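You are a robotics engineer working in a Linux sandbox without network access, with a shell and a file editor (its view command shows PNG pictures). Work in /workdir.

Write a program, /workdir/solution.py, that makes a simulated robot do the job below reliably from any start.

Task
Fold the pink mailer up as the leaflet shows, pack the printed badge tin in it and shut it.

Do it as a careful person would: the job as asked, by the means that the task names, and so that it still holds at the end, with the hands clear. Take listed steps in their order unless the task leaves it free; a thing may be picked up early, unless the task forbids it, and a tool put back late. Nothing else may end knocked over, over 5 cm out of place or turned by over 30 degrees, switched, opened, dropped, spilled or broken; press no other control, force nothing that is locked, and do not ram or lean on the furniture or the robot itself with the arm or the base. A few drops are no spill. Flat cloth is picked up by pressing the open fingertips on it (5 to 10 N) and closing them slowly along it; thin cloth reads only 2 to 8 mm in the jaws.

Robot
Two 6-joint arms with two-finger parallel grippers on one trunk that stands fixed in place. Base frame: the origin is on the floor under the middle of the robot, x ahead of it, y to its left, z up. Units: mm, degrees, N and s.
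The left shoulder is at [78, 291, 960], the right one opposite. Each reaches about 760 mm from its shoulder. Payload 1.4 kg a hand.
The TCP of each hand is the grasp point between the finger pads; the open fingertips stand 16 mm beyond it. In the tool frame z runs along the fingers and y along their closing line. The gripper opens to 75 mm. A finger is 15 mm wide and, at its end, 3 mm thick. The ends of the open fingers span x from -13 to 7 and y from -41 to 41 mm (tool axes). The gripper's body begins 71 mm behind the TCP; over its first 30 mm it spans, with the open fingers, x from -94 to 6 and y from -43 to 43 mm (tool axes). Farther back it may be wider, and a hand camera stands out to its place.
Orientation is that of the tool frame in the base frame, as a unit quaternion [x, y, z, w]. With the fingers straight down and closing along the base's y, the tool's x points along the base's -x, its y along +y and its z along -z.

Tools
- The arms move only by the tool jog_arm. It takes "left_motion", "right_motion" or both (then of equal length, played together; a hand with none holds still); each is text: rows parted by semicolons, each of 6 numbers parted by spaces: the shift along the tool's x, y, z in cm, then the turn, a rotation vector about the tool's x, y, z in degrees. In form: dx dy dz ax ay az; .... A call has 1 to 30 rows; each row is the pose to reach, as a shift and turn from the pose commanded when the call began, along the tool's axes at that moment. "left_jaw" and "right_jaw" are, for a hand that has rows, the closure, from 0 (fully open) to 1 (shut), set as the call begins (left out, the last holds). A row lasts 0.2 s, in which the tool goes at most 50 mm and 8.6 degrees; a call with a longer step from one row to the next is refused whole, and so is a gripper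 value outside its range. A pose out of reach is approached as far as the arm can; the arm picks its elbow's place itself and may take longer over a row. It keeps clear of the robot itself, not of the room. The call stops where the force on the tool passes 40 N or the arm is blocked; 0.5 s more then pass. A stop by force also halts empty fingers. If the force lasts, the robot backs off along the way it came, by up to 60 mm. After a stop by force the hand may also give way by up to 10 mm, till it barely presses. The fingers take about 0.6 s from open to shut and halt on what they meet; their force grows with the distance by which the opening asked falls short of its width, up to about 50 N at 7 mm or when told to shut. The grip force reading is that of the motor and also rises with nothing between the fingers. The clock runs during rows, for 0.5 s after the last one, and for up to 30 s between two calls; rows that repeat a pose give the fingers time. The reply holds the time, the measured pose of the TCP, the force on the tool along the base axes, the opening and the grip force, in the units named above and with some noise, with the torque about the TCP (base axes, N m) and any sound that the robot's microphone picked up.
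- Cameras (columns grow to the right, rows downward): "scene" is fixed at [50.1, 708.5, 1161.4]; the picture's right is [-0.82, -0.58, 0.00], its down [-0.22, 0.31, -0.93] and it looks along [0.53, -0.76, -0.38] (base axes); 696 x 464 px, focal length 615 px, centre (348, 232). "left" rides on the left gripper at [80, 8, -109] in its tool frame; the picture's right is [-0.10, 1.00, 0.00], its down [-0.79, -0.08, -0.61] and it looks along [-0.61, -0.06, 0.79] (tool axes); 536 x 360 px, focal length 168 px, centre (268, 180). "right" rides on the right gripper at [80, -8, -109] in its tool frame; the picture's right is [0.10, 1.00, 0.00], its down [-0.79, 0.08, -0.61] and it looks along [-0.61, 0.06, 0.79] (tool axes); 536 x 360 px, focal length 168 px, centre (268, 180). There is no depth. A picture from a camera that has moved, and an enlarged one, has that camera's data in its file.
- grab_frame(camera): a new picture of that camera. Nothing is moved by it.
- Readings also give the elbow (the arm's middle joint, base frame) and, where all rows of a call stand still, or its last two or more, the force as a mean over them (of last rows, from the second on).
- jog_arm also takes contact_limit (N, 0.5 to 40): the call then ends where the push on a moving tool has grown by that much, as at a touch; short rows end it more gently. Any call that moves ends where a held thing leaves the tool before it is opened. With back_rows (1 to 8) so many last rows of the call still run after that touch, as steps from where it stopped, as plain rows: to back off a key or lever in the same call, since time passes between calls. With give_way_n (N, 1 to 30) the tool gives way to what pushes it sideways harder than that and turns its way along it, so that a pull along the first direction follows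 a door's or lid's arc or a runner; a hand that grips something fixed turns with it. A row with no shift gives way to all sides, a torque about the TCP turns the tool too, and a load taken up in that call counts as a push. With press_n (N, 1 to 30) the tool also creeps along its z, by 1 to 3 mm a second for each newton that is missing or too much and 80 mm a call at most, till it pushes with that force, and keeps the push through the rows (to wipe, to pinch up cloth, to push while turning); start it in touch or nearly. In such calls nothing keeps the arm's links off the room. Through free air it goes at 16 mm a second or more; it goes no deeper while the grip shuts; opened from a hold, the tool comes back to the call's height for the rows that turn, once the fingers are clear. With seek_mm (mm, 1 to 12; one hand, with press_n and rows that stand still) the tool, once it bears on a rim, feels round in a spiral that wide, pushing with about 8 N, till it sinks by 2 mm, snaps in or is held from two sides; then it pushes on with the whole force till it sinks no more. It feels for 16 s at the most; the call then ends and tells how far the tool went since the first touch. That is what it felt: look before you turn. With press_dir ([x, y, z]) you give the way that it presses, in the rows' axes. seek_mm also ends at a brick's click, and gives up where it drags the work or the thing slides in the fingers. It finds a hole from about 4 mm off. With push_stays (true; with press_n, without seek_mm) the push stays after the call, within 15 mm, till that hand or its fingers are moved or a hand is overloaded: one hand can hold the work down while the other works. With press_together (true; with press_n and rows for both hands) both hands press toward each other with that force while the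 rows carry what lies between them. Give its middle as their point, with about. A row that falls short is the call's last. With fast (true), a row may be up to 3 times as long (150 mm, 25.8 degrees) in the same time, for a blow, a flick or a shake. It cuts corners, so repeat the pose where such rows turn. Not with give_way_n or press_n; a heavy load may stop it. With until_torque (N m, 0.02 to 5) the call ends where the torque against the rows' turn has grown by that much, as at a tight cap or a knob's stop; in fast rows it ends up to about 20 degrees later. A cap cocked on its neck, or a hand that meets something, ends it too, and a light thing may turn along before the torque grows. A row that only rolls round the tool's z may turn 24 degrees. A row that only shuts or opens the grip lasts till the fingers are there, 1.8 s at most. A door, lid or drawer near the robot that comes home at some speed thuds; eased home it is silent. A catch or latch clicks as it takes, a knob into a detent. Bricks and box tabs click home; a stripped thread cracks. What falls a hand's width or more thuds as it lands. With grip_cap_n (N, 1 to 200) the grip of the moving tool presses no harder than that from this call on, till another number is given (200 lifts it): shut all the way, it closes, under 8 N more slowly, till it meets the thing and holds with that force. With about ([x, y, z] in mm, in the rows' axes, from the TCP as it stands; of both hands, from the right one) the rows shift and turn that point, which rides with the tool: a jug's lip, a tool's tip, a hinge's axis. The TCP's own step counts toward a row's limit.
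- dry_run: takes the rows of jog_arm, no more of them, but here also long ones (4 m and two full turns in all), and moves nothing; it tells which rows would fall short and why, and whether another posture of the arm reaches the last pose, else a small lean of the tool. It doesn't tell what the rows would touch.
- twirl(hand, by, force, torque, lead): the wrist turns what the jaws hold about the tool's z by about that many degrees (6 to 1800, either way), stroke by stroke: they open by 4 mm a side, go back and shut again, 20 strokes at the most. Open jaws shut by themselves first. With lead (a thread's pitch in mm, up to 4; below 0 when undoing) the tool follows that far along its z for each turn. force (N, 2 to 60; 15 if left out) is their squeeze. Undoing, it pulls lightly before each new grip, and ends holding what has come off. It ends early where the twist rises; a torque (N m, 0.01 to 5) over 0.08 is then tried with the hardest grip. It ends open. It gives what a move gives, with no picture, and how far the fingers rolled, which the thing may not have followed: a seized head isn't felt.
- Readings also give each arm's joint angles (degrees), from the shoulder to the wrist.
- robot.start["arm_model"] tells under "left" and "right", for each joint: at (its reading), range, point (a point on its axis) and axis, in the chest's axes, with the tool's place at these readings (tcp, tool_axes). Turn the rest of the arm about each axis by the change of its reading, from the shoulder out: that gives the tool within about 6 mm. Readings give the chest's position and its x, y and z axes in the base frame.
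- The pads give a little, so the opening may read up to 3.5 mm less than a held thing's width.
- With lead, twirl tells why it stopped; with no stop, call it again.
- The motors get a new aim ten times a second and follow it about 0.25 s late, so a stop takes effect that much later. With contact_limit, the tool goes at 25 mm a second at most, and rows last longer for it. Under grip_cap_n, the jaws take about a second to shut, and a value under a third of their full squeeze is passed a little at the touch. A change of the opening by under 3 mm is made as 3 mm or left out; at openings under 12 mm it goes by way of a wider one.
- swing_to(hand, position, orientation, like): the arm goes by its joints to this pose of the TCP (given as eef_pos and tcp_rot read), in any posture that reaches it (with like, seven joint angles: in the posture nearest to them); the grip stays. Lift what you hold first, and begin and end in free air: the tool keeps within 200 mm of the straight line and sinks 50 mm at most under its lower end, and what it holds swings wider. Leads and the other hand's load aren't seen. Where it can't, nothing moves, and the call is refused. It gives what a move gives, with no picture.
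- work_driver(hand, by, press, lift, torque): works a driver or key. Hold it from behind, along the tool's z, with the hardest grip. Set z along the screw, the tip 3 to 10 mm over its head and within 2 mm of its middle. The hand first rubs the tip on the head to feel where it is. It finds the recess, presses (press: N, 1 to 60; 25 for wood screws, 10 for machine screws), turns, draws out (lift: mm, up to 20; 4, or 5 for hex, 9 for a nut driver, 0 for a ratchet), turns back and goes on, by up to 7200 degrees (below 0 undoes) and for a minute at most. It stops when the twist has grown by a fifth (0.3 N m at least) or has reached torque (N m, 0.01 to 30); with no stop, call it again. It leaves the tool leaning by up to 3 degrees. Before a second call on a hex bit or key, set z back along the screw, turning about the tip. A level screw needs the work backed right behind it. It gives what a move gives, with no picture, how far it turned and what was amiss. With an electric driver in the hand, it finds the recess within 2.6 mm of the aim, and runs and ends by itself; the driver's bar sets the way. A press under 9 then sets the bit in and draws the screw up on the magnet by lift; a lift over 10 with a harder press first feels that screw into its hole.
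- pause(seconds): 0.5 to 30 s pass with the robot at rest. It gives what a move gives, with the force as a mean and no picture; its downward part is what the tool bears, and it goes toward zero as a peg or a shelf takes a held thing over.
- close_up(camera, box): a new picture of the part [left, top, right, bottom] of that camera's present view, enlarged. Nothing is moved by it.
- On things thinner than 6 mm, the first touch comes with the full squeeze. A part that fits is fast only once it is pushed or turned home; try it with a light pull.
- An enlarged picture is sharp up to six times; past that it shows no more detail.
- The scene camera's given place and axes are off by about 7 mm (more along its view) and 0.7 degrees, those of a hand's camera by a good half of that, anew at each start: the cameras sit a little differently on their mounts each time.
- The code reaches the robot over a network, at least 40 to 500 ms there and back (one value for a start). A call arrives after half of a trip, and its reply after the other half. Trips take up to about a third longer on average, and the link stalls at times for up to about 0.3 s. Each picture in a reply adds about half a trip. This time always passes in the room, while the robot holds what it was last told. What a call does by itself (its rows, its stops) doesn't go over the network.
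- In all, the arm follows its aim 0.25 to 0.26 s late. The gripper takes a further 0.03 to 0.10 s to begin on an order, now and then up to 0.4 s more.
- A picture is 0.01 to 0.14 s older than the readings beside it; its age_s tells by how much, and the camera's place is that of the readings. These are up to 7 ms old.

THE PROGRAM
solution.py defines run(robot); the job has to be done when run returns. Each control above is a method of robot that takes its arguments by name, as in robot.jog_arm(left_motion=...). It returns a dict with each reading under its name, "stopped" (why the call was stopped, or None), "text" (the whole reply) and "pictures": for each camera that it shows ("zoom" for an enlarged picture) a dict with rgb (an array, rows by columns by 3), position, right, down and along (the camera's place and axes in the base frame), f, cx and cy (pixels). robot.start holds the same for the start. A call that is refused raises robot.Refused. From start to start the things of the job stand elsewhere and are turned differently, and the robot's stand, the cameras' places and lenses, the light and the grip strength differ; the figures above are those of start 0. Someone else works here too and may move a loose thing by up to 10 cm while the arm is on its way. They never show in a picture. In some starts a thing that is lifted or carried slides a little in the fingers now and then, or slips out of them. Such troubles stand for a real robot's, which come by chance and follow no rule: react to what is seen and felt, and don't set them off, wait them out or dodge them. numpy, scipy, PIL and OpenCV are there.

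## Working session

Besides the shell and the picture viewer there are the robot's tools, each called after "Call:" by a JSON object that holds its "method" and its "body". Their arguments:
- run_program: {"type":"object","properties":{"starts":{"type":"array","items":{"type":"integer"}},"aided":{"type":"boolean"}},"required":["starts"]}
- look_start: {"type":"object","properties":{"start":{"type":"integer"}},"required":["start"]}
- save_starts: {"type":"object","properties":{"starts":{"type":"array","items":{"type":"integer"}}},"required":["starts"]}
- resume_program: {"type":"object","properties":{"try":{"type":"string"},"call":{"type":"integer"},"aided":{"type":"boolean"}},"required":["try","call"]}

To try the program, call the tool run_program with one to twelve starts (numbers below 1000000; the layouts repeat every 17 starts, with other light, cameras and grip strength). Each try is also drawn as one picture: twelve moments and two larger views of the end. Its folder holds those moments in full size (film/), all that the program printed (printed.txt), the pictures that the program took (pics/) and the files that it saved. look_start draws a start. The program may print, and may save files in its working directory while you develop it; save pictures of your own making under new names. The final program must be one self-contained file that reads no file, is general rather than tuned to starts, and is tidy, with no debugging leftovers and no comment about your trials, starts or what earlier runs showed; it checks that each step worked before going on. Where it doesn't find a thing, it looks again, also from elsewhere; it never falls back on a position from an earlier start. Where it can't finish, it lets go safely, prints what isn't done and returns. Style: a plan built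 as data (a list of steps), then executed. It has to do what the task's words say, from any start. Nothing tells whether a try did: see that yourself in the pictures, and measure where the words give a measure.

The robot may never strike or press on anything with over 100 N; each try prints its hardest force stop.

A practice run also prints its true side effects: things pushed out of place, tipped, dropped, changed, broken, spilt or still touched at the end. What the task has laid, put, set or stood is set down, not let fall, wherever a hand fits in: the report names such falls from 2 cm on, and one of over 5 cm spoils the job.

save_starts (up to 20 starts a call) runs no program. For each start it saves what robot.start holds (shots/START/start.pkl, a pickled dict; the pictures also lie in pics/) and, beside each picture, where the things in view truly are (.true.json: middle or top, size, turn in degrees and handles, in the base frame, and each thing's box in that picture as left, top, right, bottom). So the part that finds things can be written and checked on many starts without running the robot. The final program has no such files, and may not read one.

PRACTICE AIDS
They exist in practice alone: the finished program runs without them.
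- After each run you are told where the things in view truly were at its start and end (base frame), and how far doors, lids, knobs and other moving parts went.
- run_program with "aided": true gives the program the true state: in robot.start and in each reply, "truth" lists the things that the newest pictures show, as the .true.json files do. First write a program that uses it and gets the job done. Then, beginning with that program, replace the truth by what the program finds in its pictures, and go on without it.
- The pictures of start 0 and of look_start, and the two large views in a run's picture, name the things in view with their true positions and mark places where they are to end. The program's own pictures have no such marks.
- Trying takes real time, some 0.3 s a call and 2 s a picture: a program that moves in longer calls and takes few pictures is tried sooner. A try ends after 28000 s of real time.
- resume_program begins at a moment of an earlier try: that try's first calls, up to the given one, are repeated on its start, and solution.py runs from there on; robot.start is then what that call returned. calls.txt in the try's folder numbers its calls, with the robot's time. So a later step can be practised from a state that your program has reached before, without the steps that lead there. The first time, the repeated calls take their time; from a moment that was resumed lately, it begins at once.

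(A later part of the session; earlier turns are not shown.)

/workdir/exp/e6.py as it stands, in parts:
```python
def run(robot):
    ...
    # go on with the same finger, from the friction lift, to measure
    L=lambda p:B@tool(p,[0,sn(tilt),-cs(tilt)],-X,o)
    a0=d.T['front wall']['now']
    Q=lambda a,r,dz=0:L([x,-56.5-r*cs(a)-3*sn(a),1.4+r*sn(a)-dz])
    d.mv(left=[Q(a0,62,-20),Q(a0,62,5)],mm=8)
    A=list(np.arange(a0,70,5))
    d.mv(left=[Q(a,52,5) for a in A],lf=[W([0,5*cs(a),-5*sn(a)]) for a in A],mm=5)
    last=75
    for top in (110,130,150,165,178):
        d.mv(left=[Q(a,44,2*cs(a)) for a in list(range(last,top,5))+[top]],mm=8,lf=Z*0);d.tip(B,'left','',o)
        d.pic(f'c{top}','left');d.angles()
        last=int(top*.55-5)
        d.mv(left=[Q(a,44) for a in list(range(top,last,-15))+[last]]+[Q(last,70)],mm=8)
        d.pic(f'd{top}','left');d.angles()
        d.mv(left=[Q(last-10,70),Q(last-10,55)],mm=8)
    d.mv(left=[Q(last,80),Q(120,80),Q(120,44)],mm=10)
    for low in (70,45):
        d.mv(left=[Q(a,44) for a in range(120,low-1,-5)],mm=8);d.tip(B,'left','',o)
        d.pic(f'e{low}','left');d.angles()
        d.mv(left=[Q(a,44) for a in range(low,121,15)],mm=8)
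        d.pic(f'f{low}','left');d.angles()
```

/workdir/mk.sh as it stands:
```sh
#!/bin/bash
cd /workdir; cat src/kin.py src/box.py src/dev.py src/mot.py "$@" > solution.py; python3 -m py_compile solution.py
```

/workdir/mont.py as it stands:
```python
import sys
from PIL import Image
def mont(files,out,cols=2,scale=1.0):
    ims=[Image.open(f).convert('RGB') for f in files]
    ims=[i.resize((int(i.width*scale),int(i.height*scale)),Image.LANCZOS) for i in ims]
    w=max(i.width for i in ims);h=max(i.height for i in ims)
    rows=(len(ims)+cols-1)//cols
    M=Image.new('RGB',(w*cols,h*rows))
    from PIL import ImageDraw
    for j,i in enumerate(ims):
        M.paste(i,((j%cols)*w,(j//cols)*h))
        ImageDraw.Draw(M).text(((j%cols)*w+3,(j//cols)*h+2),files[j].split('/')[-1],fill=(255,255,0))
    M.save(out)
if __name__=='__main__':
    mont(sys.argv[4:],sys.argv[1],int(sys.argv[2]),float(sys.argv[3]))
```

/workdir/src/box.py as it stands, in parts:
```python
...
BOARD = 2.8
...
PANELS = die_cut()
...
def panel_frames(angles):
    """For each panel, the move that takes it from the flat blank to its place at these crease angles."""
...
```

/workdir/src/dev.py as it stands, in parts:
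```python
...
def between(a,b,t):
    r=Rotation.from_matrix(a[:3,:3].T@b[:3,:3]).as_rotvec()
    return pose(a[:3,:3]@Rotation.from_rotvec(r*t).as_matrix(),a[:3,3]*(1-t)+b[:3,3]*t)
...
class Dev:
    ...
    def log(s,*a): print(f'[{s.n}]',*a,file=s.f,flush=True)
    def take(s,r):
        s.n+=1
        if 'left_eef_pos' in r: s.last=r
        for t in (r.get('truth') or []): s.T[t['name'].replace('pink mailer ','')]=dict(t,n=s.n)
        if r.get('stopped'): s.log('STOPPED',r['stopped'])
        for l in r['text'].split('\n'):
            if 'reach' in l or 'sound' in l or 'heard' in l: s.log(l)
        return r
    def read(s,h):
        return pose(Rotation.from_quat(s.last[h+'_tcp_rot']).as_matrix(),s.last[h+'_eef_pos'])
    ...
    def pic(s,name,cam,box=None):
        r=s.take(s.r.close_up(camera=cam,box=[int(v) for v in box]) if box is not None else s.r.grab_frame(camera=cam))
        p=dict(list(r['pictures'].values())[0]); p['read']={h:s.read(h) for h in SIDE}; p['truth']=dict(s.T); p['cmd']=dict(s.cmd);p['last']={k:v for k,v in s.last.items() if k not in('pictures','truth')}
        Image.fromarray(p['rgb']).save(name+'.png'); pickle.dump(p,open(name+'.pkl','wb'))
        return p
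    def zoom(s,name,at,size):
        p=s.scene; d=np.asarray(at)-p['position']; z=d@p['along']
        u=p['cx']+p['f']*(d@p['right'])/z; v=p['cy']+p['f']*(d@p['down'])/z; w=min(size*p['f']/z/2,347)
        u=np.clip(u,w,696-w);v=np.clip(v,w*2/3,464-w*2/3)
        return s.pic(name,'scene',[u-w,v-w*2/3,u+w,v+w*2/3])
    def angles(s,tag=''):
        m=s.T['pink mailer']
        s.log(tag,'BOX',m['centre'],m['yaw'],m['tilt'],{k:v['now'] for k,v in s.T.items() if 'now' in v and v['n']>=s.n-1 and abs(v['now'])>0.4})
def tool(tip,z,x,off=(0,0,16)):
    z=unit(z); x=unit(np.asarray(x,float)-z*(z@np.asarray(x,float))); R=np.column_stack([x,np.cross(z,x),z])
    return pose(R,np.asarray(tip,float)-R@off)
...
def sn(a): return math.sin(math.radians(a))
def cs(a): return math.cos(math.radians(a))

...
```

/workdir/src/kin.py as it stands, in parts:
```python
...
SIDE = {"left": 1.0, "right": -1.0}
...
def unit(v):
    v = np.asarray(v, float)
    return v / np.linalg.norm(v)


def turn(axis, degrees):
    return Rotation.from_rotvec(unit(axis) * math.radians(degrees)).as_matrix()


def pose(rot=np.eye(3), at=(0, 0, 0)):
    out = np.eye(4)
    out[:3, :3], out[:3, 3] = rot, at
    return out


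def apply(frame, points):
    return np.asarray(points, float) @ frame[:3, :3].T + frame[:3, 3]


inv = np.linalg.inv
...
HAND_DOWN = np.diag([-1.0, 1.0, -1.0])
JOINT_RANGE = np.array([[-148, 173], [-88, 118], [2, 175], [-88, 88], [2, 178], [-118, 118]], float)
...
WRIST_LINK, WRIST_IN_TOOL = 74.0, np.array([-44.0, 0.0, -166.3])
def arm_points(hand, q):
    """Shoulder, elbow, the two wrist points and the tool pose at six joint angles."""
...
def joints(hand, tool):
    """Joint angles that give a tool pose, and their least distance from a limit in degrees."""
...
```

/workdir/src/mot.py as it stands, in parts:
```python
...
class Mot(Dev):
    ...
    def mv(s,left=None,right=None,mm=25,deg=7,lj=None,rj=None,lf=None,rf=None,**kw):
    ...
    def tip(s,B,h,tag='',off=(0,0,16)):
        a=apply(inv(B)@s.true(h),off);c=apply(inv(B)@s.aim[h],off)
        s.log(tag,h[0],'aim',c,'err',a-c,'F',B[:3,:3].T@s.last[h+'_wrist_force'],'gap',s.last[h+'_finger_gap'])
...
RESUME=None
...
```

```bash
cd /workdir && cat > fitbody2.py <<'EOF'
exec(open('src/kin.py').read()+open('src/box.py').read()+open('src/dev.py').read())
from scipy.optimize import least_squares
S,A,Bq=pickle.load(open('tmp/dry.pkl','rb')); y=np.array([s[2] for s in S])
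m=(y==0)|(y==2)
TA=np.array([a[4] for a in A])[m];TB=np.array([a[4] for a in Bq])[m];WA=np.array([a[2] for a in A])[m];WB=np.array([a[2] for a in Bq])[m]
EA=np.array([a[1] for a in A])[m];EB=np.array([a[1] for a in Bq])[m];yy=y[m]
x0=np.array([[0,-10,40],[-30,-60,55],[-44,-110,55],[-44,-166,60],[80,-115,30]],float).ravel(); x0=np.r_[x0,55,45]
def cl(x):
    s=x[:-2].reshape(-1,3); P=np.c_[s[:,0],0*s[:,0],s[:,1],np.ones(len(s))]; R=np.r_[s[:,2],x[-2],x[-1],x[-1]]
    f=lambda T,W,E:np.concatenate([np.einsum('nij,kj->nki',T[:,:3],P),W[:,None],(W*.8+E*.2)[:,None],(W*.6+E*.4)[:,None]],1)
    d=np.linalg.norm(f(TA,WA,EA)[:,:,None]-f(TB,WB,EB)[:,None],axis=-1)-R[:,None]-R
    return d.reshape(len(d),-1)
rng=np.random.default_rng(0);best=[]
for k in range(12):
    r=least_squares(lambda x:np.r_[np.logaddexp(0,cl(x).min(1)*np.where(yy==2,1,-1)/2),(x-x0)*.02],x0+rng.normal(size=len(x0))*12)
    best.append((r.cost,r.x))
for c,x in sorted(best,key=lambda b:b[0])[:3]:
    print(c,x[:-2].reshape(-1,3).round().tolist(),x[-2:]); c=cl(x).min(1); print(np.sort(c[yy==2])[-10:],np.sort(c[yy==0])[:10]); print(np.bincount(cl(x).argmin(1)[yy==2],minlength=64).reshape(8,8).sum(1))
EOF
python3 fitbody2.py
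```

```text
1257.8458090007312 [[4.0, -27.0, 14.0], [-26.0, -68.0, 47.0], [-50.0, -139.0, 61.0], [-96.0, -199.0, 36.0], [145.0, -140.0, -9.0]] [58.9 45. ]
[11.  14.2 16.1 22.3 25.3 27.9 29.8 30.5 33.1 39.7] [-26.9 -18.6 -16.9 -14.5 -11.7 -10.2 -10.   -9.6  -8.7  -8.5]
[ 0 15 45  6  2  5  0  0]
1270.6895292942822 [[-24.0, -69.0, 47.0], [-40.0, -69.0, 34.0], [-49.0, -134.0, 60.0], [-91.0, -192.0, 39.0], [143.0, -135.0, -8.0]] [59.3 45. ]
[10.1 12.5 15.1 22.9 25.3 26.5 28.7 31.4 34.5 41.2] [-28.4 -18.8 -14.  -13.3 -13.1 -11.3 -10.2 -10.1  -8.9  -8.2]
[14  0 41 12  2  4  0  0]
1301.6459432810025 [[7.0, -45.0, 17.0], [-31.0, -87.0, 55.0], [-63.0, -157.0, 56.0], [99.0, -174.0, -17.0], [141.0, -92.0, -2.0]] [63.3 45. ]
[10.5 13.3 15.5 18.  22.3 27.8 27.8 29.5 30.5 41.7] [-20.4 -20.2 -20.  -19.9 -14.8 -13.6 -12.8 -12.4 -11.5 -10. ]
[ 0 33 34  1  1  4  0  0]
```

```bash
cd /workdir && ls runs/003_start9 runs/004_start9 runs/005_start10 | tr '\n' ' '; python3 mont.py tmp/m0.png 2 0.9 runs/002_start14/grip.png $(ls runs/012_start10/film/* | sed -n '2p;3p;7p')
```

```text
runs/003_start9: P.pkl calls.txt film film.png pics printed.txt solution.py  runs/004_start9: calls.txt film film.png h1.pkl h1.png h2.pkl h2.png h3.pkl h3.png h4.pkl h4.png log.txt pics printed.txt solution.py xm_open.pkl xm_open.png xm_opent.pkl xm_opent.png xp_open.pkl xp_open.png xp_opent.pkl xp_opent.png xp_shut.pkl xp_shut.png y_open.pkl y_open.png y_opent.pkl y_opent.png y_shut.pkl y_shut.png  runs/005_start10: a0.pkl a0.png calls.txt film film.png l0.pkl l0.png l1.pkl l1.png l2_15.pkl l2_15.png l2_22.pkl l2_22.png l2_3.pkl l2_3.png l2_8.pkl l2_8.png log.txt pics printed.txt r0.pkl r0.png solution.py 
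```

View /workdir/tmp/m0.png

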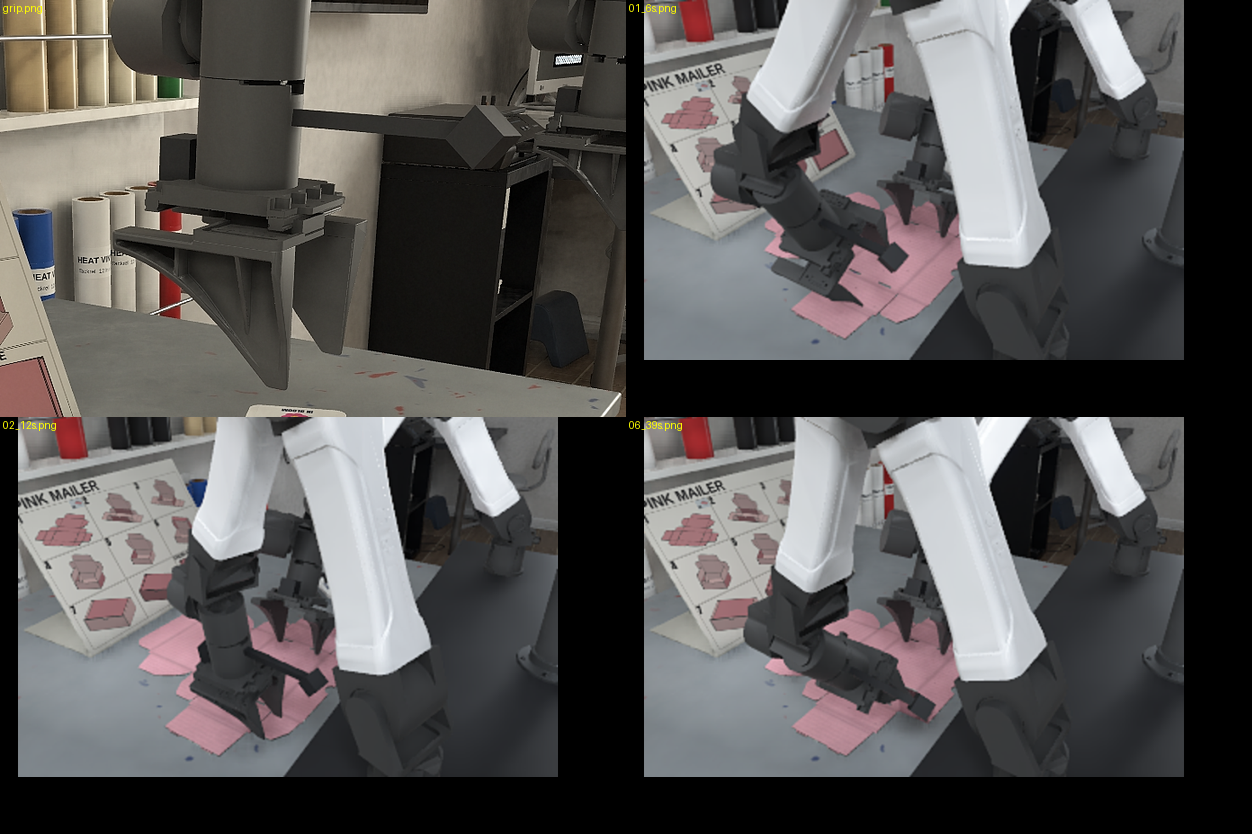

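```bash
cd /workdir && cat > src/shape.py <<'EOF'
def finger_spheres():
    out=[]
    for z in (15,12,8,4,0,-5,-11,-18,-26,-34,-43,-52,-60):
        back=np.interp(z,[-62,-33,16],[-94,-48,-6]); th=np.interp(z,[-54,-11,16],[22,6.7,2])
        for x in np.linspace(5,back+1,max(3,int((6-back)/7))):
            t=max(2,th*np.interp(x,[back,back/2,6],[.3,1,1]))
            out.append((min(x,6-t/2),t/2,z,t/2))
    return np.array(out)
FING=finger_spheres()
def hand_spheres(h,T,opening,arm=True):
    s=SIDE[h]; f=FING+[0,opening/2,0,0]
    P=list(f)+list(f*[1,-1,1,1])
    P+=[(x,y,-80,9) for x in np.linspace(-85,-3,7) for y in np.linspace(-34,34,6)]
    P+=[(-44,0,z,30) for z in (-105,-125,-145,-166)]
    P+=[(x,8*s,-122,7) for x in range(-10,80,12)]+[(88,8*s,-120,18)]
    P=np.array(P); P[:,:3]=apply(T,P[:,:3])
    if not arm: return P
    q=joints(h,T)[0]; sh,el,wr,hub,_=arm_points(h,q); ac=turn(Z,-s*q[0])[:,1]; fw=np.cross(ac,unit(wr-hub))
    E=[(*(hub+fw*50),32),(*(hub+fw*25),30),(*((hub+wr)/2),33),(*wr,36)]+[(*(wr+(el-wr)*t),34) for t in (.15,.3,.45,.6,.8,1)]
    return np.vstack([P,E])
def arms_gap(TL,gl,TR,gr):
    a=hand_spheres('left',TL,gl);b=hand_spheres('right',TR,gr)
    d=np.linalg.norm(a[:,None,:3]-b[None,:,:3],axis=-1)-a[:,None,3]-b[None,:,3]
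    return d.min(),np.unravel_index(d.argmin(),d.shape)
EOF
cat > fitbody2.py <<'EOF'
exec(open('src/kin.py').read()+open('src/box.py').read()+open('src/dev.py').read()+open('src/shape.py').read())
S,A,Bq=pickle.load(open('tmp/dry.pkl','rb')); y=np.array([s[2] for s in S])
n=len(FING)*2
def nm(i): return 'fing' if i<n else 'rail' if i<n+42 else 'mot' if i<n+46 else 'cam' if i<n+55 else ['wm','wm','wl','wr','fa','fa','fa','fa','fa','fa'][i-n-55]
R=[(s[2],)+arms_gap(s[0],75,s[1],75) for s in S if s[2]!=1]
print([(int(r[1]),nm(r[2][0]),nm(r[2][1])) for r in sorted(R,key=lambda r:r[1]) if r[0]==2][::3])
print([(int(r[1]),nm(r[2][0]),nm(r[2][1])) for r in sorted(R,key=lambda r:r[1]) if r[0]==0][:25])
from scipy.optimize import least_squares
H=np.array([hand_spheres('left',s[0],75) for s in S if s[2]<2]); yy=y[y<2]
def cl(x):
    d1=np.hypot(np.clip(H[...,0]-x[0],0,None),np.clip(H[...,2]-x[1],0,None))-H[...,3]
    d2=np.hypot(H[...,0]-x[3],H[...,1])-H[...,3]-x[4]
    return np.minimum(d1.min(1)-x[2],d2.min(1))
r=least_squares(lambda x:np.logaddexp(0,cl(x)*np.where(yy==1,1,-1)/2),[130,890,30,60,60.]);print(r.x);c=cl(r.x)
print(np.sort(c[yy==1]),np.sort(c[yy==0])[:20])
EOF
python3 fitbody2.py
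```

```text
[(-27, 'mot', 'fing'), (-18, 'fing', 'rail'), (-16, 'fing', 'rail'), (-15, 'fing', 'rail'), (-14, 'cam', 'wm'), (-10, 'fing', 'rail'), (-10, 'rail', 'rail'), (-9, 'fing', 'rail'), (-8, 'fing', 'fing'), (-7, 'fing', 'rail'), (-6, 'fing', 'rail'), (-4, 'fing', 'fing'), (-4, 'fing', 'rail'), (-2, 'cam', 'fing'), (-1, 'rail', 'fing'), (1, 'rail', 'wm'), (3, 'mot', 'wm'), (5, 'fing', 'rail'), (6, 'fing', 'fing'), (8, 'wm', 'fing'), (12, 'fing', 'rail'), (14, 'fing', 'fing'), (16, 'fing', 'rail'), (18, 'fing', 'fing'), (30, 'rail', 'fing')]
[(-25, 'mot', 'fing'), (-20, 'cam', 'rail'), (-19, 'fing', 'fing'), (-18, 'cam', 'rail'), (-18, 'mot', 'fing'), (-16, 'rail', 'fing'), (-16, 'fing', 'rail'), (-16, 'rail', 'fing'), (-15, 'fing', 'rail'), (-15, 'fing', 'fing'), (-13, 'fing', 'rail'), (-13, 'rail', 'rail'), (-13, 'fing', 'rail'), (-13, 'fing', 'fing'), (-12, 'fing', 'rail'), (-12, 'fing', 'fing'), (-12, 'fing', 'rail'), (-12, 'fing', 'fing'), (-11, 'fing', 'fing'), (-11, 'fing', 'fing'), (-11, 'rail', 'fing'), (-10, 'rail', 'rail'), (-10, 'fing', 'rail'), (-10, 'fing', 'fing'), (-9, 'fing', 'rail')]
[ 175.   907.7  -13.4  247.8 -140.1]
[-22.6 -19.4 -18.6 -16.6 -16.6  -4.6  -4.6  -4.6  -4.6  -4.6  -4.6  -4.6  -4.6  -4.6  -4.6  -4.6  -4.6  -4.    2.4   2.4   2.4   2.4   2.4   2.4   2.4   2.4   2.4   2.4   2.4   2.7   2.7   2.7   3.2
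   3.5   4.3   5.9   6.3   7.4  10.   10.2  11.2  11.2  14.4  22.4  23.6] [-20.  -16.6 -11.9 -11.8 -11.8 -10.9  -5.2  -4.6  -4.6  -4.6  -4.6  -4.6  -4.6  -4.6  -4.6  -4.6  -4.6  -4.6  -4.3  -4. ]
```

View /workdir/tmp/rect.png

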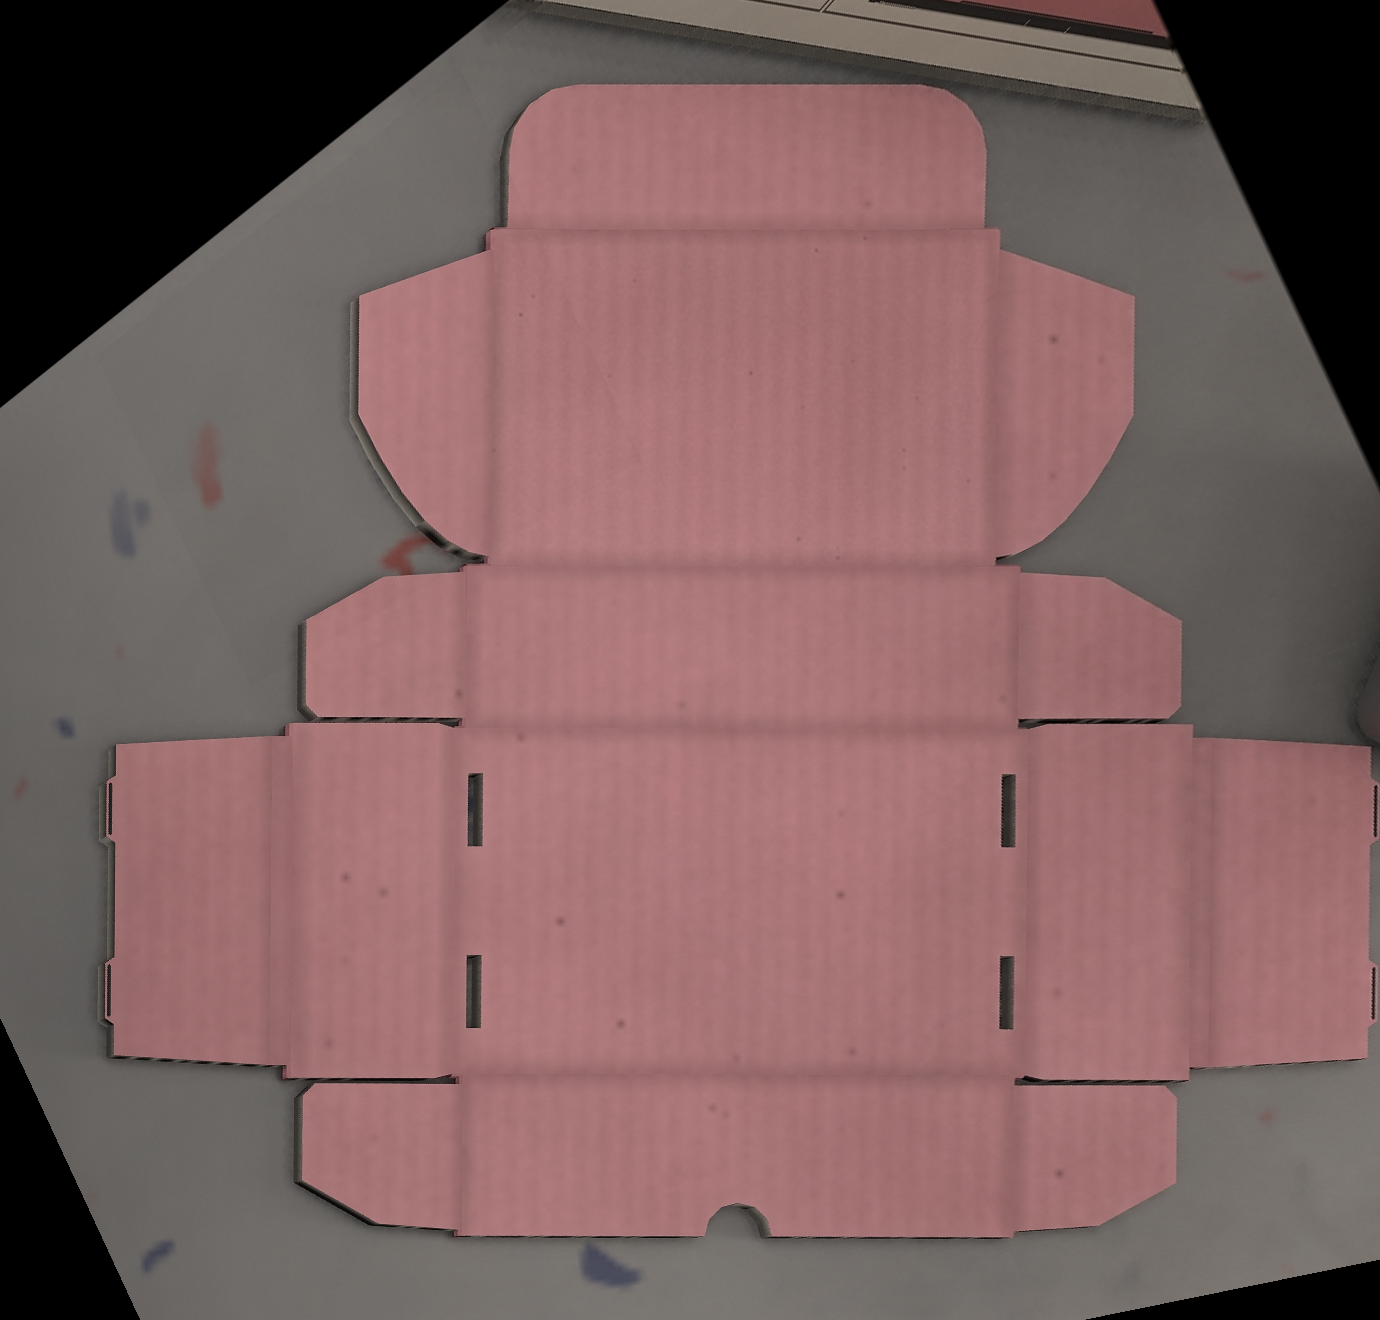

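```bash
cd /workdir && python3 - <<'EOF'
s=open('exp/e5.py').read()
s=s[:s.index('    last=25')]+'''    last=25
    for top in (110,130,150,165,178):
        d.mv(left=[P(a) for a in list(range(last,top,5))+[top]],mm=8);d.tip(B,'left')
        d.pic(f'c{top}','left');d.angles()
        last=int(top*.5-5)
        d.mv(left=[P(a) for a in list(range(top,last,-15))+[last]],mm=8)
        d.pic(f'd{top}','left');d.angles()
    d.mv(left=[P(last,80),P(130,80)],mm=10)
    L=lambda p,t=0:B@tool(p,[sn(t),0,-cs(t)],-Y)
    P=lambda a,r=42:L([-90-r*cs(a)+4*sn(a),y,1.4+r*sn(a)+4*cs(a)])
    d.mv(left=[P(125,80),P(125)],mm=10)
    for low in (70,45,20,5):
        d.mv(left=[P(a) for a in range(120,low-1,-5)],mm=8);d.tip(B,'left')
        d.pic(f'e{low}','left');d.angles()
        d.mv(left=[P(a) for a in range(low,126,15)],mm=8)
        d.pic(f'f{low}','left');d.angles()
'''
open('exp/e6.py','w').write(s)
EOF
./mk.sh exp/e6.py; cat > last.sh <<'EOF'
#!/bin/bash
R=$(ls -d /workdir/runs/* | tail -1); echo $R; cat $R/log.txt | cut -c1-${1:-220}
EOF
chmod +x last.sh
```

```text
(no output)
```

Call:
{"method": "run_program", "body": {"starts": [10], "aided": true}}

```text
start 10: the program ran to its end; ended at 122 s after 50 calls; force stops 0; side effects: shop mailer is still touched; picture: runs/015_start10/film.png
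truly, at the start (base frame, mm): pink mailer middle [350.0, 52.0, 741.0], turned -93.0 degrees; printed badge tin middle [387.0, -255.0, 752.0], turned 137.0 degrees; pink mailer inside top [354.0, 52.0, 743.0], turned -93.0 degrees; pink mailer front wall middle [267.0, 56.0, 741.0], turned to 0.0 degrees (shut 90.0, open 0.0); pink mailer right inner wall middle [341.0, -127.0, 741.0], turned to 0.0 degrees (shut 90.0, open 0.0); pink mailer left outer wall middle [356.0, 172.0, 741.0], turned to -0.0 degrees (shut 90.0, open 0.0); pink mailer left front ear middle [274.0, 171.0, 741.0], turned to -0.0 degrees (shut 90.0, open 0.0); pink mailer right wall top middle [343.0, -98.0, 741.0], turned to 0.0 degrees (shut 90.0, open 0.0); pink mailer back wall middle [433.0, 48.0, 741.0], turned to -0.0 degrees (shut 90.0, open 0.0); pink mailer left wall top middle [357.0, 202.0, 741.0], turned to 0.0 degrees (shut 90.0, open 0.0); pink mailer right outer wall middle [344.0, -68.0, 741.0], turned to -0.0 degrees (shut 90.0, open 0.0); pink mailer left back ear middle [437.0, 163.0, 741.0], turned to 0.0 degrees (shut 90.0, open 0.0); pink mailer right front ear middle [263.0, -58.0, 741.0], turned to -0.0 degrees (shut 90.0, open 0.0); pink mailer left inner wall middle [359.0, 231.0, 741.0], turned to 0.0 degrees (shut 90.0, open 0.0); pink mailer right back ear middle [426.0, -66.0, 741.0], turned to 0.0 degrees (shut 90.0, open 0.0); pink mailer lid middle [514.0, 44.0, 741.0], turned to -0.0 degrees (shut 90.0, open 0.0)
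truly, at the end (base frame, mm): pink mailer middle [350.0, 52.0, 741.0], turned -93.0 degrees; printed badge tin middle [387.0, -255.0, 752.0], turned 137.0 degrees; pink mailer inside top [354.0, 52.0, 743.0], turned -93.0 degrees; pink mailer right outer wall middle [344.0, -68.0, 741.0], turned to 0.0 degrees (shut 90.0, open 0.0); pink mailer left front ear middle [273.0, 165.0, 757.0], turned to 38.3 degrees (shut 90.0, open 0.0); pink mailer right wall top middle [343.0, -98.0, 741.0], turned to -0.0 degrees (shut 90.0, open 0.0); pink mailer front wall middle [267.0, 56.0, 741.0], turned to 0.0 degrees (shut 90.0, open 0.0); pink mailer right front ear middle [263.0, -59.0, 741.0], turned to 0.0 degrees (shut 90.0, open 0.0); pink mailer right back ear middle [426.0, -66.0, 741.0], turned to 0.0 degrees (shut 90.0, open 0.0); pink mailer right inner wall middle [342.0, -127.0, 741.0], turned to -0.0 degrees (shut 90.0, open 0.0); pink mailer left outer wall middle [355.0, 172.0, 741.0], turned to -0.0 degrees (shut 90.0, open 0.0); pink mailer back wall middle [433.0, 48.0, 741.0], turned to 0.0 degrees (shut 90.0, open 0.0); pink mailer left wall top middle [356.0, 202.0, 741.0], turned to -0.0 degrees (shut 90.0, open 0.0); pink mailer left inner wall middle [358.0, 231.0, 741.0], turned to 0.0 degrees (shut 90.0, open 0.0); pink mailer right lid wing middle [511.0, -57.0, 741.0], turned to 0.0 degrees (shut 90.0, open 0.0); pink mailer left back ear middle [436.0, 163.0, 742.0], turned to -0.0 degrees (shut 90.0, open 0.0)
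truly, parts that move: pink mailer front wall turns from 90 (shut) to 0 (open) degrees: 0 at the start, 0 to 0.2 on the way, 0 at the end; pink mailer right inner wall turns from 90 (shut) to 0 (open) degrees: 0 at the start, 0 to 0 on the way, -0 at the end; pink mailer left outer wall turns from 90 (shut) to 0 (open) degrees: -0 at the start, -0 to -0 on the way, -0 at the end; pink mailer left front ear turns from 90 (shut) to 0 (open) degrees: -0 at the start, -0 to 172 on the way, 38.3 at the end; pink mailer right wall top turns from 90 (shut) to 0 (open) degrees: 0 at the start, 0 to 0 on the way, -0 at the end; pink mailer back wall turns from 90 (shut) to 0 (open) degrees: -0 at the start, -0 to -0 on the way, 0 at the end; pink mailer left wall top turns from 90 (shut) to 0 (open) degrees: 0 at the start, 0 to 0 on the way, -0 at the end; pink mailer right outer wall turns from 90 (shut) to 0 (open) degrees: -0 at the start, -0 to -0 on the way, 0 at the end
```

```bash
cd /workdir && ./last.sh
```

```text
/workdir/runs/015_start10
[3]  r aim [70.  0.  6.] err [ 3.7 -4.6 -3.5] F [ 0.2 -0.2 21.2] gap 75.0
[6]  l aim [-142.  -78.    0.] err [ 2.4  0.3 -0.2] F [-9.6 -2.6  3.1] gap 40.7
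[7]  l aim [-116.   -78.    45.8] err [-4.2 -0.9 -3.9] F [-5.4 -1.5  1. ] gap 40.2
[8]  BOX [350.0, 52.0, 741.0] -93.0 0 {'left front ear': 52.9}
[11]  BOX [350.0, 52.0, 741.0] -93.0 0 {'left front ear': 25.0}
[13]  l aim [-79.4 -78.   42.2] err [-1.6  0.3 -1.8] F [ 0.2 -2.   2.1] gap 0.0
[14]  BOX [350.0, 52.0, 741.0] -93.0 0 {'left front ear': 105.8}
[16]  BOX [350.0, 52.0, 741.0] -93.0 0 {'left front ear': 55.9}
[17]  l aim [-66.1 -78.   36.1] err [-0.9  0.8  0.3] F [-1.1  0.9  1.2] gap 0.0
[18]  BOX [350.0, 52.0, 741.0] -93.0 0 {'left front ear': 125.0}
[20]  BOX [350.0, 52.0, 741.0] -93.0 0 {'left front ear': 67.3}
[21]  l aim [-55.6 -78.   25.9] err [-0.5 -0.5 -0. ] F [-2.3 -3.5  3.3] gap 0.0
[22]  BOX [350.0, 52.0, 741.0] -93.0 0 {'left front ear': 145.7}
[24]  BOX [350.0, 52.0, 741.0] -93.0 0 {'left front ear': 79.4}
[25]  l aim [-50.5 -78.   16.1] err [ 0.3 -0.1  0.4] F [-2.7 -0.   0.8] gap 0.0
[26]  BOX [350.0, 52.0, 741.0] -93.0 0 {'left front ear': 161.2}
[28]  BOX [350.0, 52.0, 741.0] -93.0 0 {'left front ear': 90.0}
[29]  l aim [-48.2 -78.    6.9] err [-0.1  0.5  2.1] F [-1.2 -0.6  2.2] gap 0.0
[30]  BOX [350.0, 52.0, 741.0] -93.0 0 {'left front ear': 172.0}
[32]  BOX [350.0, 52.0, 741.0] -93.0 0 {'left front ear': 98.7}
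[35]  l aim [-100.6  -78.    42.2] err [-0.6  1.  -0.3] F [ 2.   2.6 -0.7] gap 0.0
[36]  BOX [350.0, 52.0, 741.0] -93.0 0 {'left front ear': 69.4}
[38]  BOX [350.0, 52.0, 741.0] -93.0 0 {'left front ear': 78.7}
[39]  l aim [-116.9  -78.    33.9] err [-0.9  1.2 -0.2] F [1.4 0.3 1.4] gap 0.0
[40]  BOX [350.0, 52.0, 741.0] -93.0 0 {'left front ear': 46.1}
[42]  BOX [350.0, 52.0, 741.0] -93.0 0 {'left front ear': 74.8}
[43]  l aim [-128.1  -78.    19.5] err [0.1 1.2 0.4] F [2.5 1.5 1.4] gap 0.0
[44]  BOX [350.0, 52.0, 741.0] -93.0 0 {'left front ear': 24.0}
[46]  BOX [350.0, 52.0, 741.0] -93.0 0 {'left front ear': 53.5}
[47]  l aim [-131.5  -78.     9. ] err [-0.7  0.9  0.2] F [1.2 0.5 1.5] gap 0.0
[48]  BOX [350.0, 52.0, 741.0] -93.0 0 {'left front ear': 9.3}
[50]  BOX [350.0, 52.0, 741.0] -93.0 0 {'left front ear': 38.3}
```

```bash
cd /workdir
cat > src/geo.py <<'EOF'


OUT = {"left": -1.0, "right": 1.0}
OTHER = {"left": "right", "right": "left"}
UPRIGHT = np.array([[0.0, -1, 0], [-1, 0, 0], [0, 0, -1]])
TIP = 16.0


def attitude(hand, tilt=0.0, lean=0.0, spin=0.0):
    """Tool axes in the mailer's frame: tilted outward, leant to the robot, camera spun from the front outward."""
    return turn(X, lean) @ turn(Y, OUT[hand] * tilt) @ turn(Z, OUT[hand] * spin) @ UPRIGHT


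def at_tip(rot, point, opening=0.0, toward=None):
    """The tool pose that puts the middle of the fingertips, or the tip on the given side, at a point."""
    aside = 0.0 if toward is None else np.sign(rot[:, 1] @ toward) * opening / 2
    return pose(rot, np.asarray(point, float) - rot @ (0, aside, TIP))


def finger_points(length):
    depth = np.arange(0, length + 0.1, 2.0)
    back, thick = np.interp(depth, (0, 49, 78), (-6, -48, -94)), np.interp(depth, (0, 27, 70), (1.8, 6.7, 22))
    return np.vstack([np.c_[6 + (back - 6) * along, thick * out, TIP - depth]
                      for along, out in ((0, 0), (0, 1), (0.25, 1), (0.5, 1), (0.75, 0.8), (1, 0.6), (1, 0))])


def inside(outline, points):
    a, b = outline[:, None], np.roll(outline, -1, 0)[:, None]
    x, y = points[:, 0], points[:, 1]
    crossing = (a[..., 1] > y) != (b[..., 1] > y)
    left = ((b - a)[..., 0] * (y - a[..., 1]) - (b - a)[..., 1] * (x - a[..., 0])) * np.sign((b - a)[..., 1]) > 0
    return (crossing & left).sum(0) % 2 == 1


def touch(panel, angles, spot, rot, face=-1, opening=0.0, toward=None, length=10.0):
    """The tool pose at which the fingers just touch a panel's outer (-1) or inner (1) face at a spot."""
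    frame = panel_frames(angles)[panel]
    tool = at_tip(rot, apply(frame, (*spot, BOARD / 2 * (1 + face))), opening, toward)
    finger = finger_points(length) + (0, opening / 2, 0)
    points = apply(inv(frame) @ tool, np.vstack([finger, finger * (1, -1, 1)]))
    points = points[inside(PANELS[panel][3], points)]
    sunk = (face * (BOARD / 2 * (1 + face) - points[:, 2])).max(initial=0.0)
    return pose(at=face * sunk * frame[:3, 2]) @ tool


def steps(a, b, step=6.0):
    return np.linspace(a, b, int(abs(b - a) / step) + 2)
EOF
cat > src/lab.py <<'EOF'
class Lab(Mot):
    """moves in the box frame; state from truth"""
    B=None; ang={}; opening=None
    def m(s,h,path=None,gap=None,f=None,mm=20,states=None,**kw):
        if s.opening is None: s.opening={k:s.last[k+'_finger_gap'] for k in SIDE}
        if gap is not None: s.opening[h]=gap
        if isinstance(path,np.ndarray): path=[path]
        a={h:None if path is None else [s.B@p for p in path],h[0]+'j':None if gap is None else 1-gap/75,h[0]+'f':None if f is None else np.array(f,float)@s.B[:3,:3].T}
        return s.mv(mm=mm,**a,**kw)
    def here(s,h): return inv(s.B)@s.aim[h]
    def look(s,name,cams=('left','right'),keep=True):
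        n0=s.n
        for c in cams:
            if c=='zoom': s.zoom(f'{name}_z',s.B[:3,3]+[0,0,40],420)
            else: s.pic(f'{name}_{c[0]}',c)
        ang=dict(s.ang); seen={}
        for k,v in s.T.items():
            if 'now' in v and v['n']>n0:
                k=k.replace(' wall top',' top').replace(' wall','').replace('lid wing','wing').replace(' flap',''); ang[k]=v['now']; seen[k]=v
        m=s.T['pink mailer']; B=pose(turn(Z,m['yaw']),[*m['centre'][:2],740]); fr=panel_frames(ang)
        P=[(0,0,0)];Q=[m['centre']]
        for k,v in seen.items():
            par,cr,way,o=PANELS[k]
            if par=='floor' or (par in seen and PANELS[par][0]=='floor' and 'ear' not in k): P.append(apply(fr[k],cr));Q.append(v['pivot'])
        if len(P)>2:
            from scipy.optimize import least_squares
            x=least_squares(lambda x:np.r_[(apply(pose(turn(Z,x[2]),[*x[:2],740]),P)-Q)[:,:2].ravel(),x[2]-m['yaw']],[*m['centre'][:2],m['yaw']]).x
            B=pose(turn(Z,x[2]),[*x[:2],740])
        s.log(name,'BOX',B[:2,3],round(math.degrees(math.atan2(B[1,0],B[0,0])),1),'z',m['centre'][2],'tilt',m['tilt'],' '.join(f"{''.join(w[0] for w in k.split()) if ' ' in k else k}={ang[k]:.0f}" for k in PANELS if k in seen and abs(ang[k])>.5))
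        s.ang=ang
        if keep: s.B=B
def _take(s,r,_t=Dev.take):
    r=_t(s,r)
    return r
Lab.take=_take
def mark(d,name):
    r=d.take(d.r.pause(seconds=.5)); d.states=getattr(d,'states',{})
    d.states[d.n]=pickle.dumps({k:getattr(d,k) for k in ('cmd','aim','way','push','T','n','B','ang','opening')}); pickle.dump(d.states,open('states.pkl','wb')); d.log('MARK',name)
def begin(robot):
    d=Lab(robot); d.B=pose(turn(Z,-92.9),[350.1,52,740])
    if RESUME: d.__dict__.update(pickle.loads(RESUME))
    return d
EOF
cat > mk.sh <<'EOF'
#!/bin/bash
cd /workdir; cat src/kin.py src/box.py src/geo.py src/dev.py src/mot.py src/lab.py exp/acts.py "$@" > solution.py; python3 -m py_compile solution.py
EOF
cat > fake.py <<'EOF'
import sys
exec(''.join(open(f'src/{n}.py').read() for n in 'kin box geo dev shape'.split())+open('exp/acts.py').read())
NF=len(FING)*2
def nm(i): return ('tip' if FING[i%len(FING),2]>5 else 'fing') if i<NF else 'rail' if i<NF+42 else 'mot' if i<NF+46 else 'cam' if i<NF+55 else 'arm'
def card_gap(S,ang):
    out={}
    for k,F in panel_frames(ang).items():
        p=apply(inv(F),S[:,:3]); o=PANELS[k][3]; a=o[:,None];e=np.roll(o,-1,0)[:,None]-a
        t=np.clip(((p[:,:2]-a)*e).sum(-1)/(e*e).sum(-1),0,1); d2=np.linalg.norm(p[:,:2]-a-t[...,None]*e,axis=-1).min(0)*~inside(o,p)
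        d=np.hypot(d2,p[:,2]-1.4)-1.4-S[:,3]; out[k]=d
    return out
class Fake:
    def __init__(s,B,ang={}):
        s.B=B;s.ang=dict(ang);s.opening={'left':75,'right':75}
        s.aim={h:pose(HAND_DOWN,[330,SIDE[h]*330,900]) for h in SIDE}; s.last={}
    def here(s,h): return inv(s.B)@s.aim[h]
    def log(s,*a): print(*a)
    def tip(s,*a,**k): pass
    def look(s,name,*a,**k):
        s.ang.update(EXPECT.get(name,{})); print('--',name)
    def m(s,h,path=None,gap=None,f=None,mm=20,states=None,**kw):
        if gap is not None: s.opening[h]=gap
        if path is None: path=[s.here(h)]
        if isinstance(path,np.ndarray): path=[path]
        Ts=[];St=[]
        for i,p in enumerate(path):
            T=s.B@p; k=1 if states else int(max(np.divide(globals()['gap'](s.aim[h],T),(8,6))))+1
            Ts+=[between(s.aim[h],T,(j+1)/k) for j in range(k)]; St+=[states[i] if states else s.ang]*k; s.aim[h]=T
        w={};hit={}
        def lo(k,v,x=''):
            if k not in w or v<w[k][0]: w[k]=(v,x)
        for i,(T,a) in enumerate(zip(Ts,St)):
            q,m=joints(h,T); lo('jm',m,'q%d'%np.minimum(q-JOINT_RANGE[:,0],JOINT_RANGE[:,1]-q).argmin()); S=hand_spheres(h,T,s.opening[h])
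            lo('hub',apply(T,WRIST_IN_TOOL)[0]);lo('cam',apply(T,(88,0,-120))[0])
            up=S[:,2]-S[:,3]-740; up[[j for j in range(NF) if FING[j%len(FING),2]>-15]]=99; lo('tab',up.min(),nm(up.argmin()))
            o=OTHER[h];A={h:T,o:s.aim[o]};g=arms_gap(A['left'],s.opening['left'],A['right'],s.opening['right']);lo('arms',g[0],nm(g[1][0])+'/'+nm(g[1][1]))
            S[:,:3]=apply(inv(s.B),S[:,:3])
            for k,dd in card_gap(S,a).items():
                for j in np.where(dd<5)[0]:
                    key=k+':'+nm(j); v=hit.setdefault(key,[99,i,i]); v[0]=min(v[0],dd[j]); v[2]=i
        lim={'jm':12,'hub':275,'cam':200,'tab':10,'arms':30}
        print(sys._getframe(1).f_code.co_name,sys._getframe(1).f_lineno-L0,h[0],len(Ts),' '.join(f'{k}={v:.0f}{x}' for k,(v,x) in w.items() if v<lim[k]),'|',' '.join(f'{k}={v[0]:.0f}@{v[1]}-{v[2]}' for k,v in hit.items() if not k.endswith(':tip') or (not states and f is None and mm>12)))
L0=''.join(open(f'src/{n}.py').read() for n in 'kin box geo dev shape'.split()).count('\n')
EXPECT={}
def mark(d,n): pass
def place(x,y=0,yaw=-90): return pose(turn(Z,yaw),[x,y,740])
if __name__=='__main__': exec(sys.argv[1])
EOF
cat > exp/acts.py <<'EOF'
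def up(d,h,z,**kw):
    T=d.here(h); d.m(h,pose(at=(0,0,z-apply(T,(0,0,TIP))[2]))@T,**kw)
def hold(d,h,x,y,gap=75,tilt=25,force=20,z=40):
    R=attitude(h,tilt,0,90); x*=OUT[h]
    d.m(h,at_tip(R,(x,y,z)),gap=gap,mm=30)
    d.m(h,at_tip(R,(x,y,6)),mm=10); d.m(h,f=[0,0,-force])
def unhold(d,h,z=40):
    d.m(h,f=[0,0,0]); up(d,h,z,mm=10)
def peel(d,h,x0,xc,y,top=60,f=8):
    s=OUT[h]; R=attitude(h,10); L=lambda x,z:at_tip(R,(s*x,y,z),40,-s*X); r=x0-xc-1
    d.m(h,L(x0+7,40),gap=40,mm=30); d.m(h,L(x0+7,6),mm=12)
    d.m(h,[L(x0+7,.8),L(x0,.5),L(x0-1,0)],mm=2,f=[Z*0,Z*0,(-s*f,0,-2)])
    A=steps(0,top,5)
    d.m(h,[L(xc+r*cs(a),.8+r*sn(a)) for a in A],f=[(-s*f*cs(a),0,-f*sn(a)) for a in A],mm=5)
    d.m(h,f=Z*0); d.m(h,L(x0+15,r*sn(top)+10),mm=8)
def back_lift(d,h):
    s=OUT[h]; R=attitude(h,55); L=lambda x,a,r=40,dz=0:at_tip(R,(s*x,56.5+r*cs(a)+7*sn(a),2.5+r*sn(a)+dz))
    d.m(h,L(160,0,30,25),gap=0); d.m(h,[L(152,0,30,2),L(120,0,36,1),L(97,0)],mm=6); d.look('under',keep=False)
    d.m(h,[L(95,8),L(91,16),L(80,25)],mm=3); d.look('lifted',keep=False)
    sweep(d,h,'back',35,100,(s*78,98),R); d.look('b100',keep=False)
    sweep(d,h,'back',100,35,(s*78,98),R,step=12); d.look('brest')
def sweep(d,h,panel,a,b,spot,R,step=6,mm=8,**kw):
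    A=steps(a,b,step); S=[{**d.ang,panel:v} for v in A]
    d.m(h,[touch(panel,st,spot(v) if callable(spot) else spot,R(v) if callable(R) else R,**kw) for st,v in zip(S,A)],mm=mm,states=S)
def back_over(d,h,top=165):
    s=OUT[h]; R=attitude(h,55)
    sweep(d,h,'back',40,top,(s*78,98),R); d.look('b165',keep=False)
    sweep(d,h,'back',top,72,(s*78,98),R,step=12); d.look('brest2')
EOF
python3 fake.py "
EXPECT.update(brest={'back':45},brest2={'back':90},peeled={'left back ear':24})
d=Fake(place(350,52,-93))
hold(d,'right',60,0);peel(d,'left',143,90,78);d.look('peeled');back_lift(d,'left');unhold(d,'right');hold(d,'right',185,0,tilt=35);back_over(d,'left')"
```

```text
hold 5 r 42  | 
hold 6 r 5  | 
hold 6 r 1  | 
peel 11 l 24  | 
peel 11 l 5  | 
peel 12 l 3  | 
peel 14 l 14  | 
peel 15 l 1  | 
peel 15 l 6  | 
-- peeled
back_lift 18 l 8  | 
back_lift 18 l 12  | left back ear:fing=-6@7-11
-- under
back_lift 19 l 4  | left back ear:fing=-0@0-0
-- lifted
sweep 24 l 12  | back:fing=-3@0-11 left back ear:fing=-4@0-11 left wing:fing=-10@0-11 left wing:rail=0@1-9 lid:fing=2@3-11
-- b100
sweep 24 l 7  | back:fing=-3@0-6 lid:fing=2@0-4 left back ear:fing=-4@0-6 left wing:fing=-9@0-6 left wing:rail=0@1-5
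-- brest
unhold 8 r 1  | 
up 2 r 5  | 
hold 5 r 16  | 
hold 6 r 5  | 
hold 6 r 1  | 
sweep 24 l 22  | back:fing=-3@0-21 left back ear:fing=-4@0-16 left wing:fing=-10@0-11 left wing:rail=0@0-8 lid:fing=2@2-12
-- b165
sweep 24 l 9  | back:fing=-1@0-8 left back ear:fing=-0@3-8 lid:fing=3@5-8 left wing:fing=-5@5-8 left wing:rail=0@7-8
-- brest2
```

```bash
cd /workdir && cat > exp/e8.py <<'EOF'
def run(robot):
    d=begin(robot)
    d.m('left',at_tip(attitude('left',10),(-150,60,70)),mm=40)
    hold(d,'right',60,0);peel(d,'left',143,90,78);d.look('peeled');mark(d,'peeled');back_lift(d,'left');mark(d,'lifted');unhold(d,'right');hold(d,'right',185,0,tilt=35);back_over(d,'left');mark(d,'back')
EOF
./mk.sh exp/e8.py
```

```text
(no output)
```

Call:
{"method": "run_program", "body": {"starts": [10], "aided": true}}

```text
start 10: the program ran to its end; ended at 78 s after 39 calls; force stops 0; side effects: shop mailer right inner is still touched; picture: runs/016_start10/film.png
truly, at the start (base frame, mm): pink mailer middle [350.0, 52.0, 741.0], turned -93.0 degrees; printed badge tin middle [387.0, -255.0, 752.0], turned 137.0 degrees; pink mailer inside top [354.0, 52.0, 743.0], turned -93.0 degrees; pink mailer front wall middle [267.0, 56.0, 741.0], turned to 0.0 degrees (shut 90.0, open 0.0); pink mailer right inner wall middle [341.0, -127.0, 741.0], turned to 0.0 degrees (shut 90.0, open 0.0); pink mailer left outer wall middle [356.0, 172.0, 741.0], turned to -0.0 degrees (shut 90.0, open 0.0); pink mailer left front ear middle [274.0, 171.0, 741.0], turned to -0.0 degrees (shut 90.0, open 0.0); pink mailer right wall top middle [343.0, -98.0, 741.0], turned to 0.0 degrees (shut 90.0, open 0.0); pink mailer back wall middle [433.0, 48.0, 741.0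], turned to -0.0 degrees (shut 90.0, open 0.0); pink mailer left wall top middle [357.0, 202.0, 741.0], turned to 0.0 degrees (shut 90.0, open 0.0); pink mailer right outer wall middle [344.0, -68.0, 741.0], turned to -0.0 degrees (shut 90.0, open 0.0); pink mailer left back ear middle [437.0, 163.0, 741.0], turned to 0.0 degrees (shut 90.0, open 0.0); pink mailer right front ear middle [263.0, -58.0, 741.0], turned to -0.0 degrees (shut 90.0, open 0.0); pink mailer left inner wall middle [359.0, 231.0, 741.0], turned to 0.0 degrees (shut 90.0, open 0.0); pink mailer right back ear middle [426.0, -66.0, 741.0], turned to 0.0 degrees (shut 90.0, open 0.0); pink mailer lid middle [514.0, 44.0, 741.0], turned to -0.0 degrees (shut 90.0, open 0.0)
truly, at the end (base frame, mm): pink mailer middle [350.0, 52.0, 742.0], turned -93.0 degrees; printed badge tin middle [387.0, -255.0, 752.0], turned 137.0 degrees; pink mailer inside top [354.0, 52.0, 743.0], turned -93.0 degrees; pink mailer right inner wall middle [341.0, -127.0, 741.0], turned to 0.0 degrees (shut 90.0, open 0.0); pink mailer right wall top middle [343.0, -98.0, 741.0], turned to -0.0 degrees (shut 90.0, open 0.0); pink mailer left back ear middle [438.0, 162.0, 742.0], turned to 0.0 degrees (shut 90.0, open 0.0); pink mailer right outer wall middle [344.0, -68.0, 742.0], turned to -0.0 degrees (shut 90.0, open 0.0); pink mailer left outer wall middle [357.0, 172.0, 742.0], turned to 0.0 degrees (shut 90.0, open 0.0); pink mailer back wall middle [433.0, 48.0, 742.0], turned to -0.0 degrees (shut 90.0, open 0.0); pink mailer left lid wing middle [521.0, 144.0, 742.0], turned to 0.0 degrees (shut 90.0, open 0.0); pink mailer left wall top middle [358.0, 202.0, 742.0], turned to -0.0 degrees (shut 90.0, open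 0.0); pink mailer right front ear middle [263.0, -58.0, 742.0], turned to 0.0 degrees (shut 90.0, open 0.0); pink mailer right back ear middle [426.0, -67.0, 742.0], turned to 0.0 degrees (shut 90.0, open 0.0); pink mailer left inner wall middle [360.0, 231.0, 742.0], turned to -0.0 degrees (shut 90.0, open 0.0); pink mailer lid middle [515.0, 43.0, 742.0], turned to -0.0 degrees (shut 90.0, open 0.0); pink mailer left front ear middle [275.0, 171.0, 742.0], turned to 0.0 degrees (shut 90.0, open 0.0)
truly, parts that move: pink mailer front wall turns from 90 (shut) to 0 (open) degrees: 0 at the start, 0 to 0 on the way, 0 at the end; pink mailer right inner wall turns from 90 (shut) to 0 (open) degrees: 0 at the start, 0 to 0 on the way, 0 at the end; pink mailer left outer wall turns from 90 (shut) to 0 (open) degrees: -0 at the start, -0 to -0 on the way, 0 at the end; pink mailer left front ear turns from 90 (shut) to 0 (open) degrees: -0 at the start, -0 to -0 on the way, 0 at the end; pink mailer right wall top turns from 90 (shut) to 0 (open) degrees: 0 at the start, 0 to 0 on the way, -0 at the end; pink mailer back wall turns from 90 (shut) to 0 (open) degrees: -0 at the start, -0 to -0 on the way, -0 at the end; pink mailer left wall top turns from 90 (shut) to 0 (open) degrees: 0 at the start, 0 to 0 on the way, -0 at the end; pink mailer right outer wall turns from 90 (shut) to 0 (open) degrees: -0 at the start, -0 to -0 on the way, -0 at the end
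```

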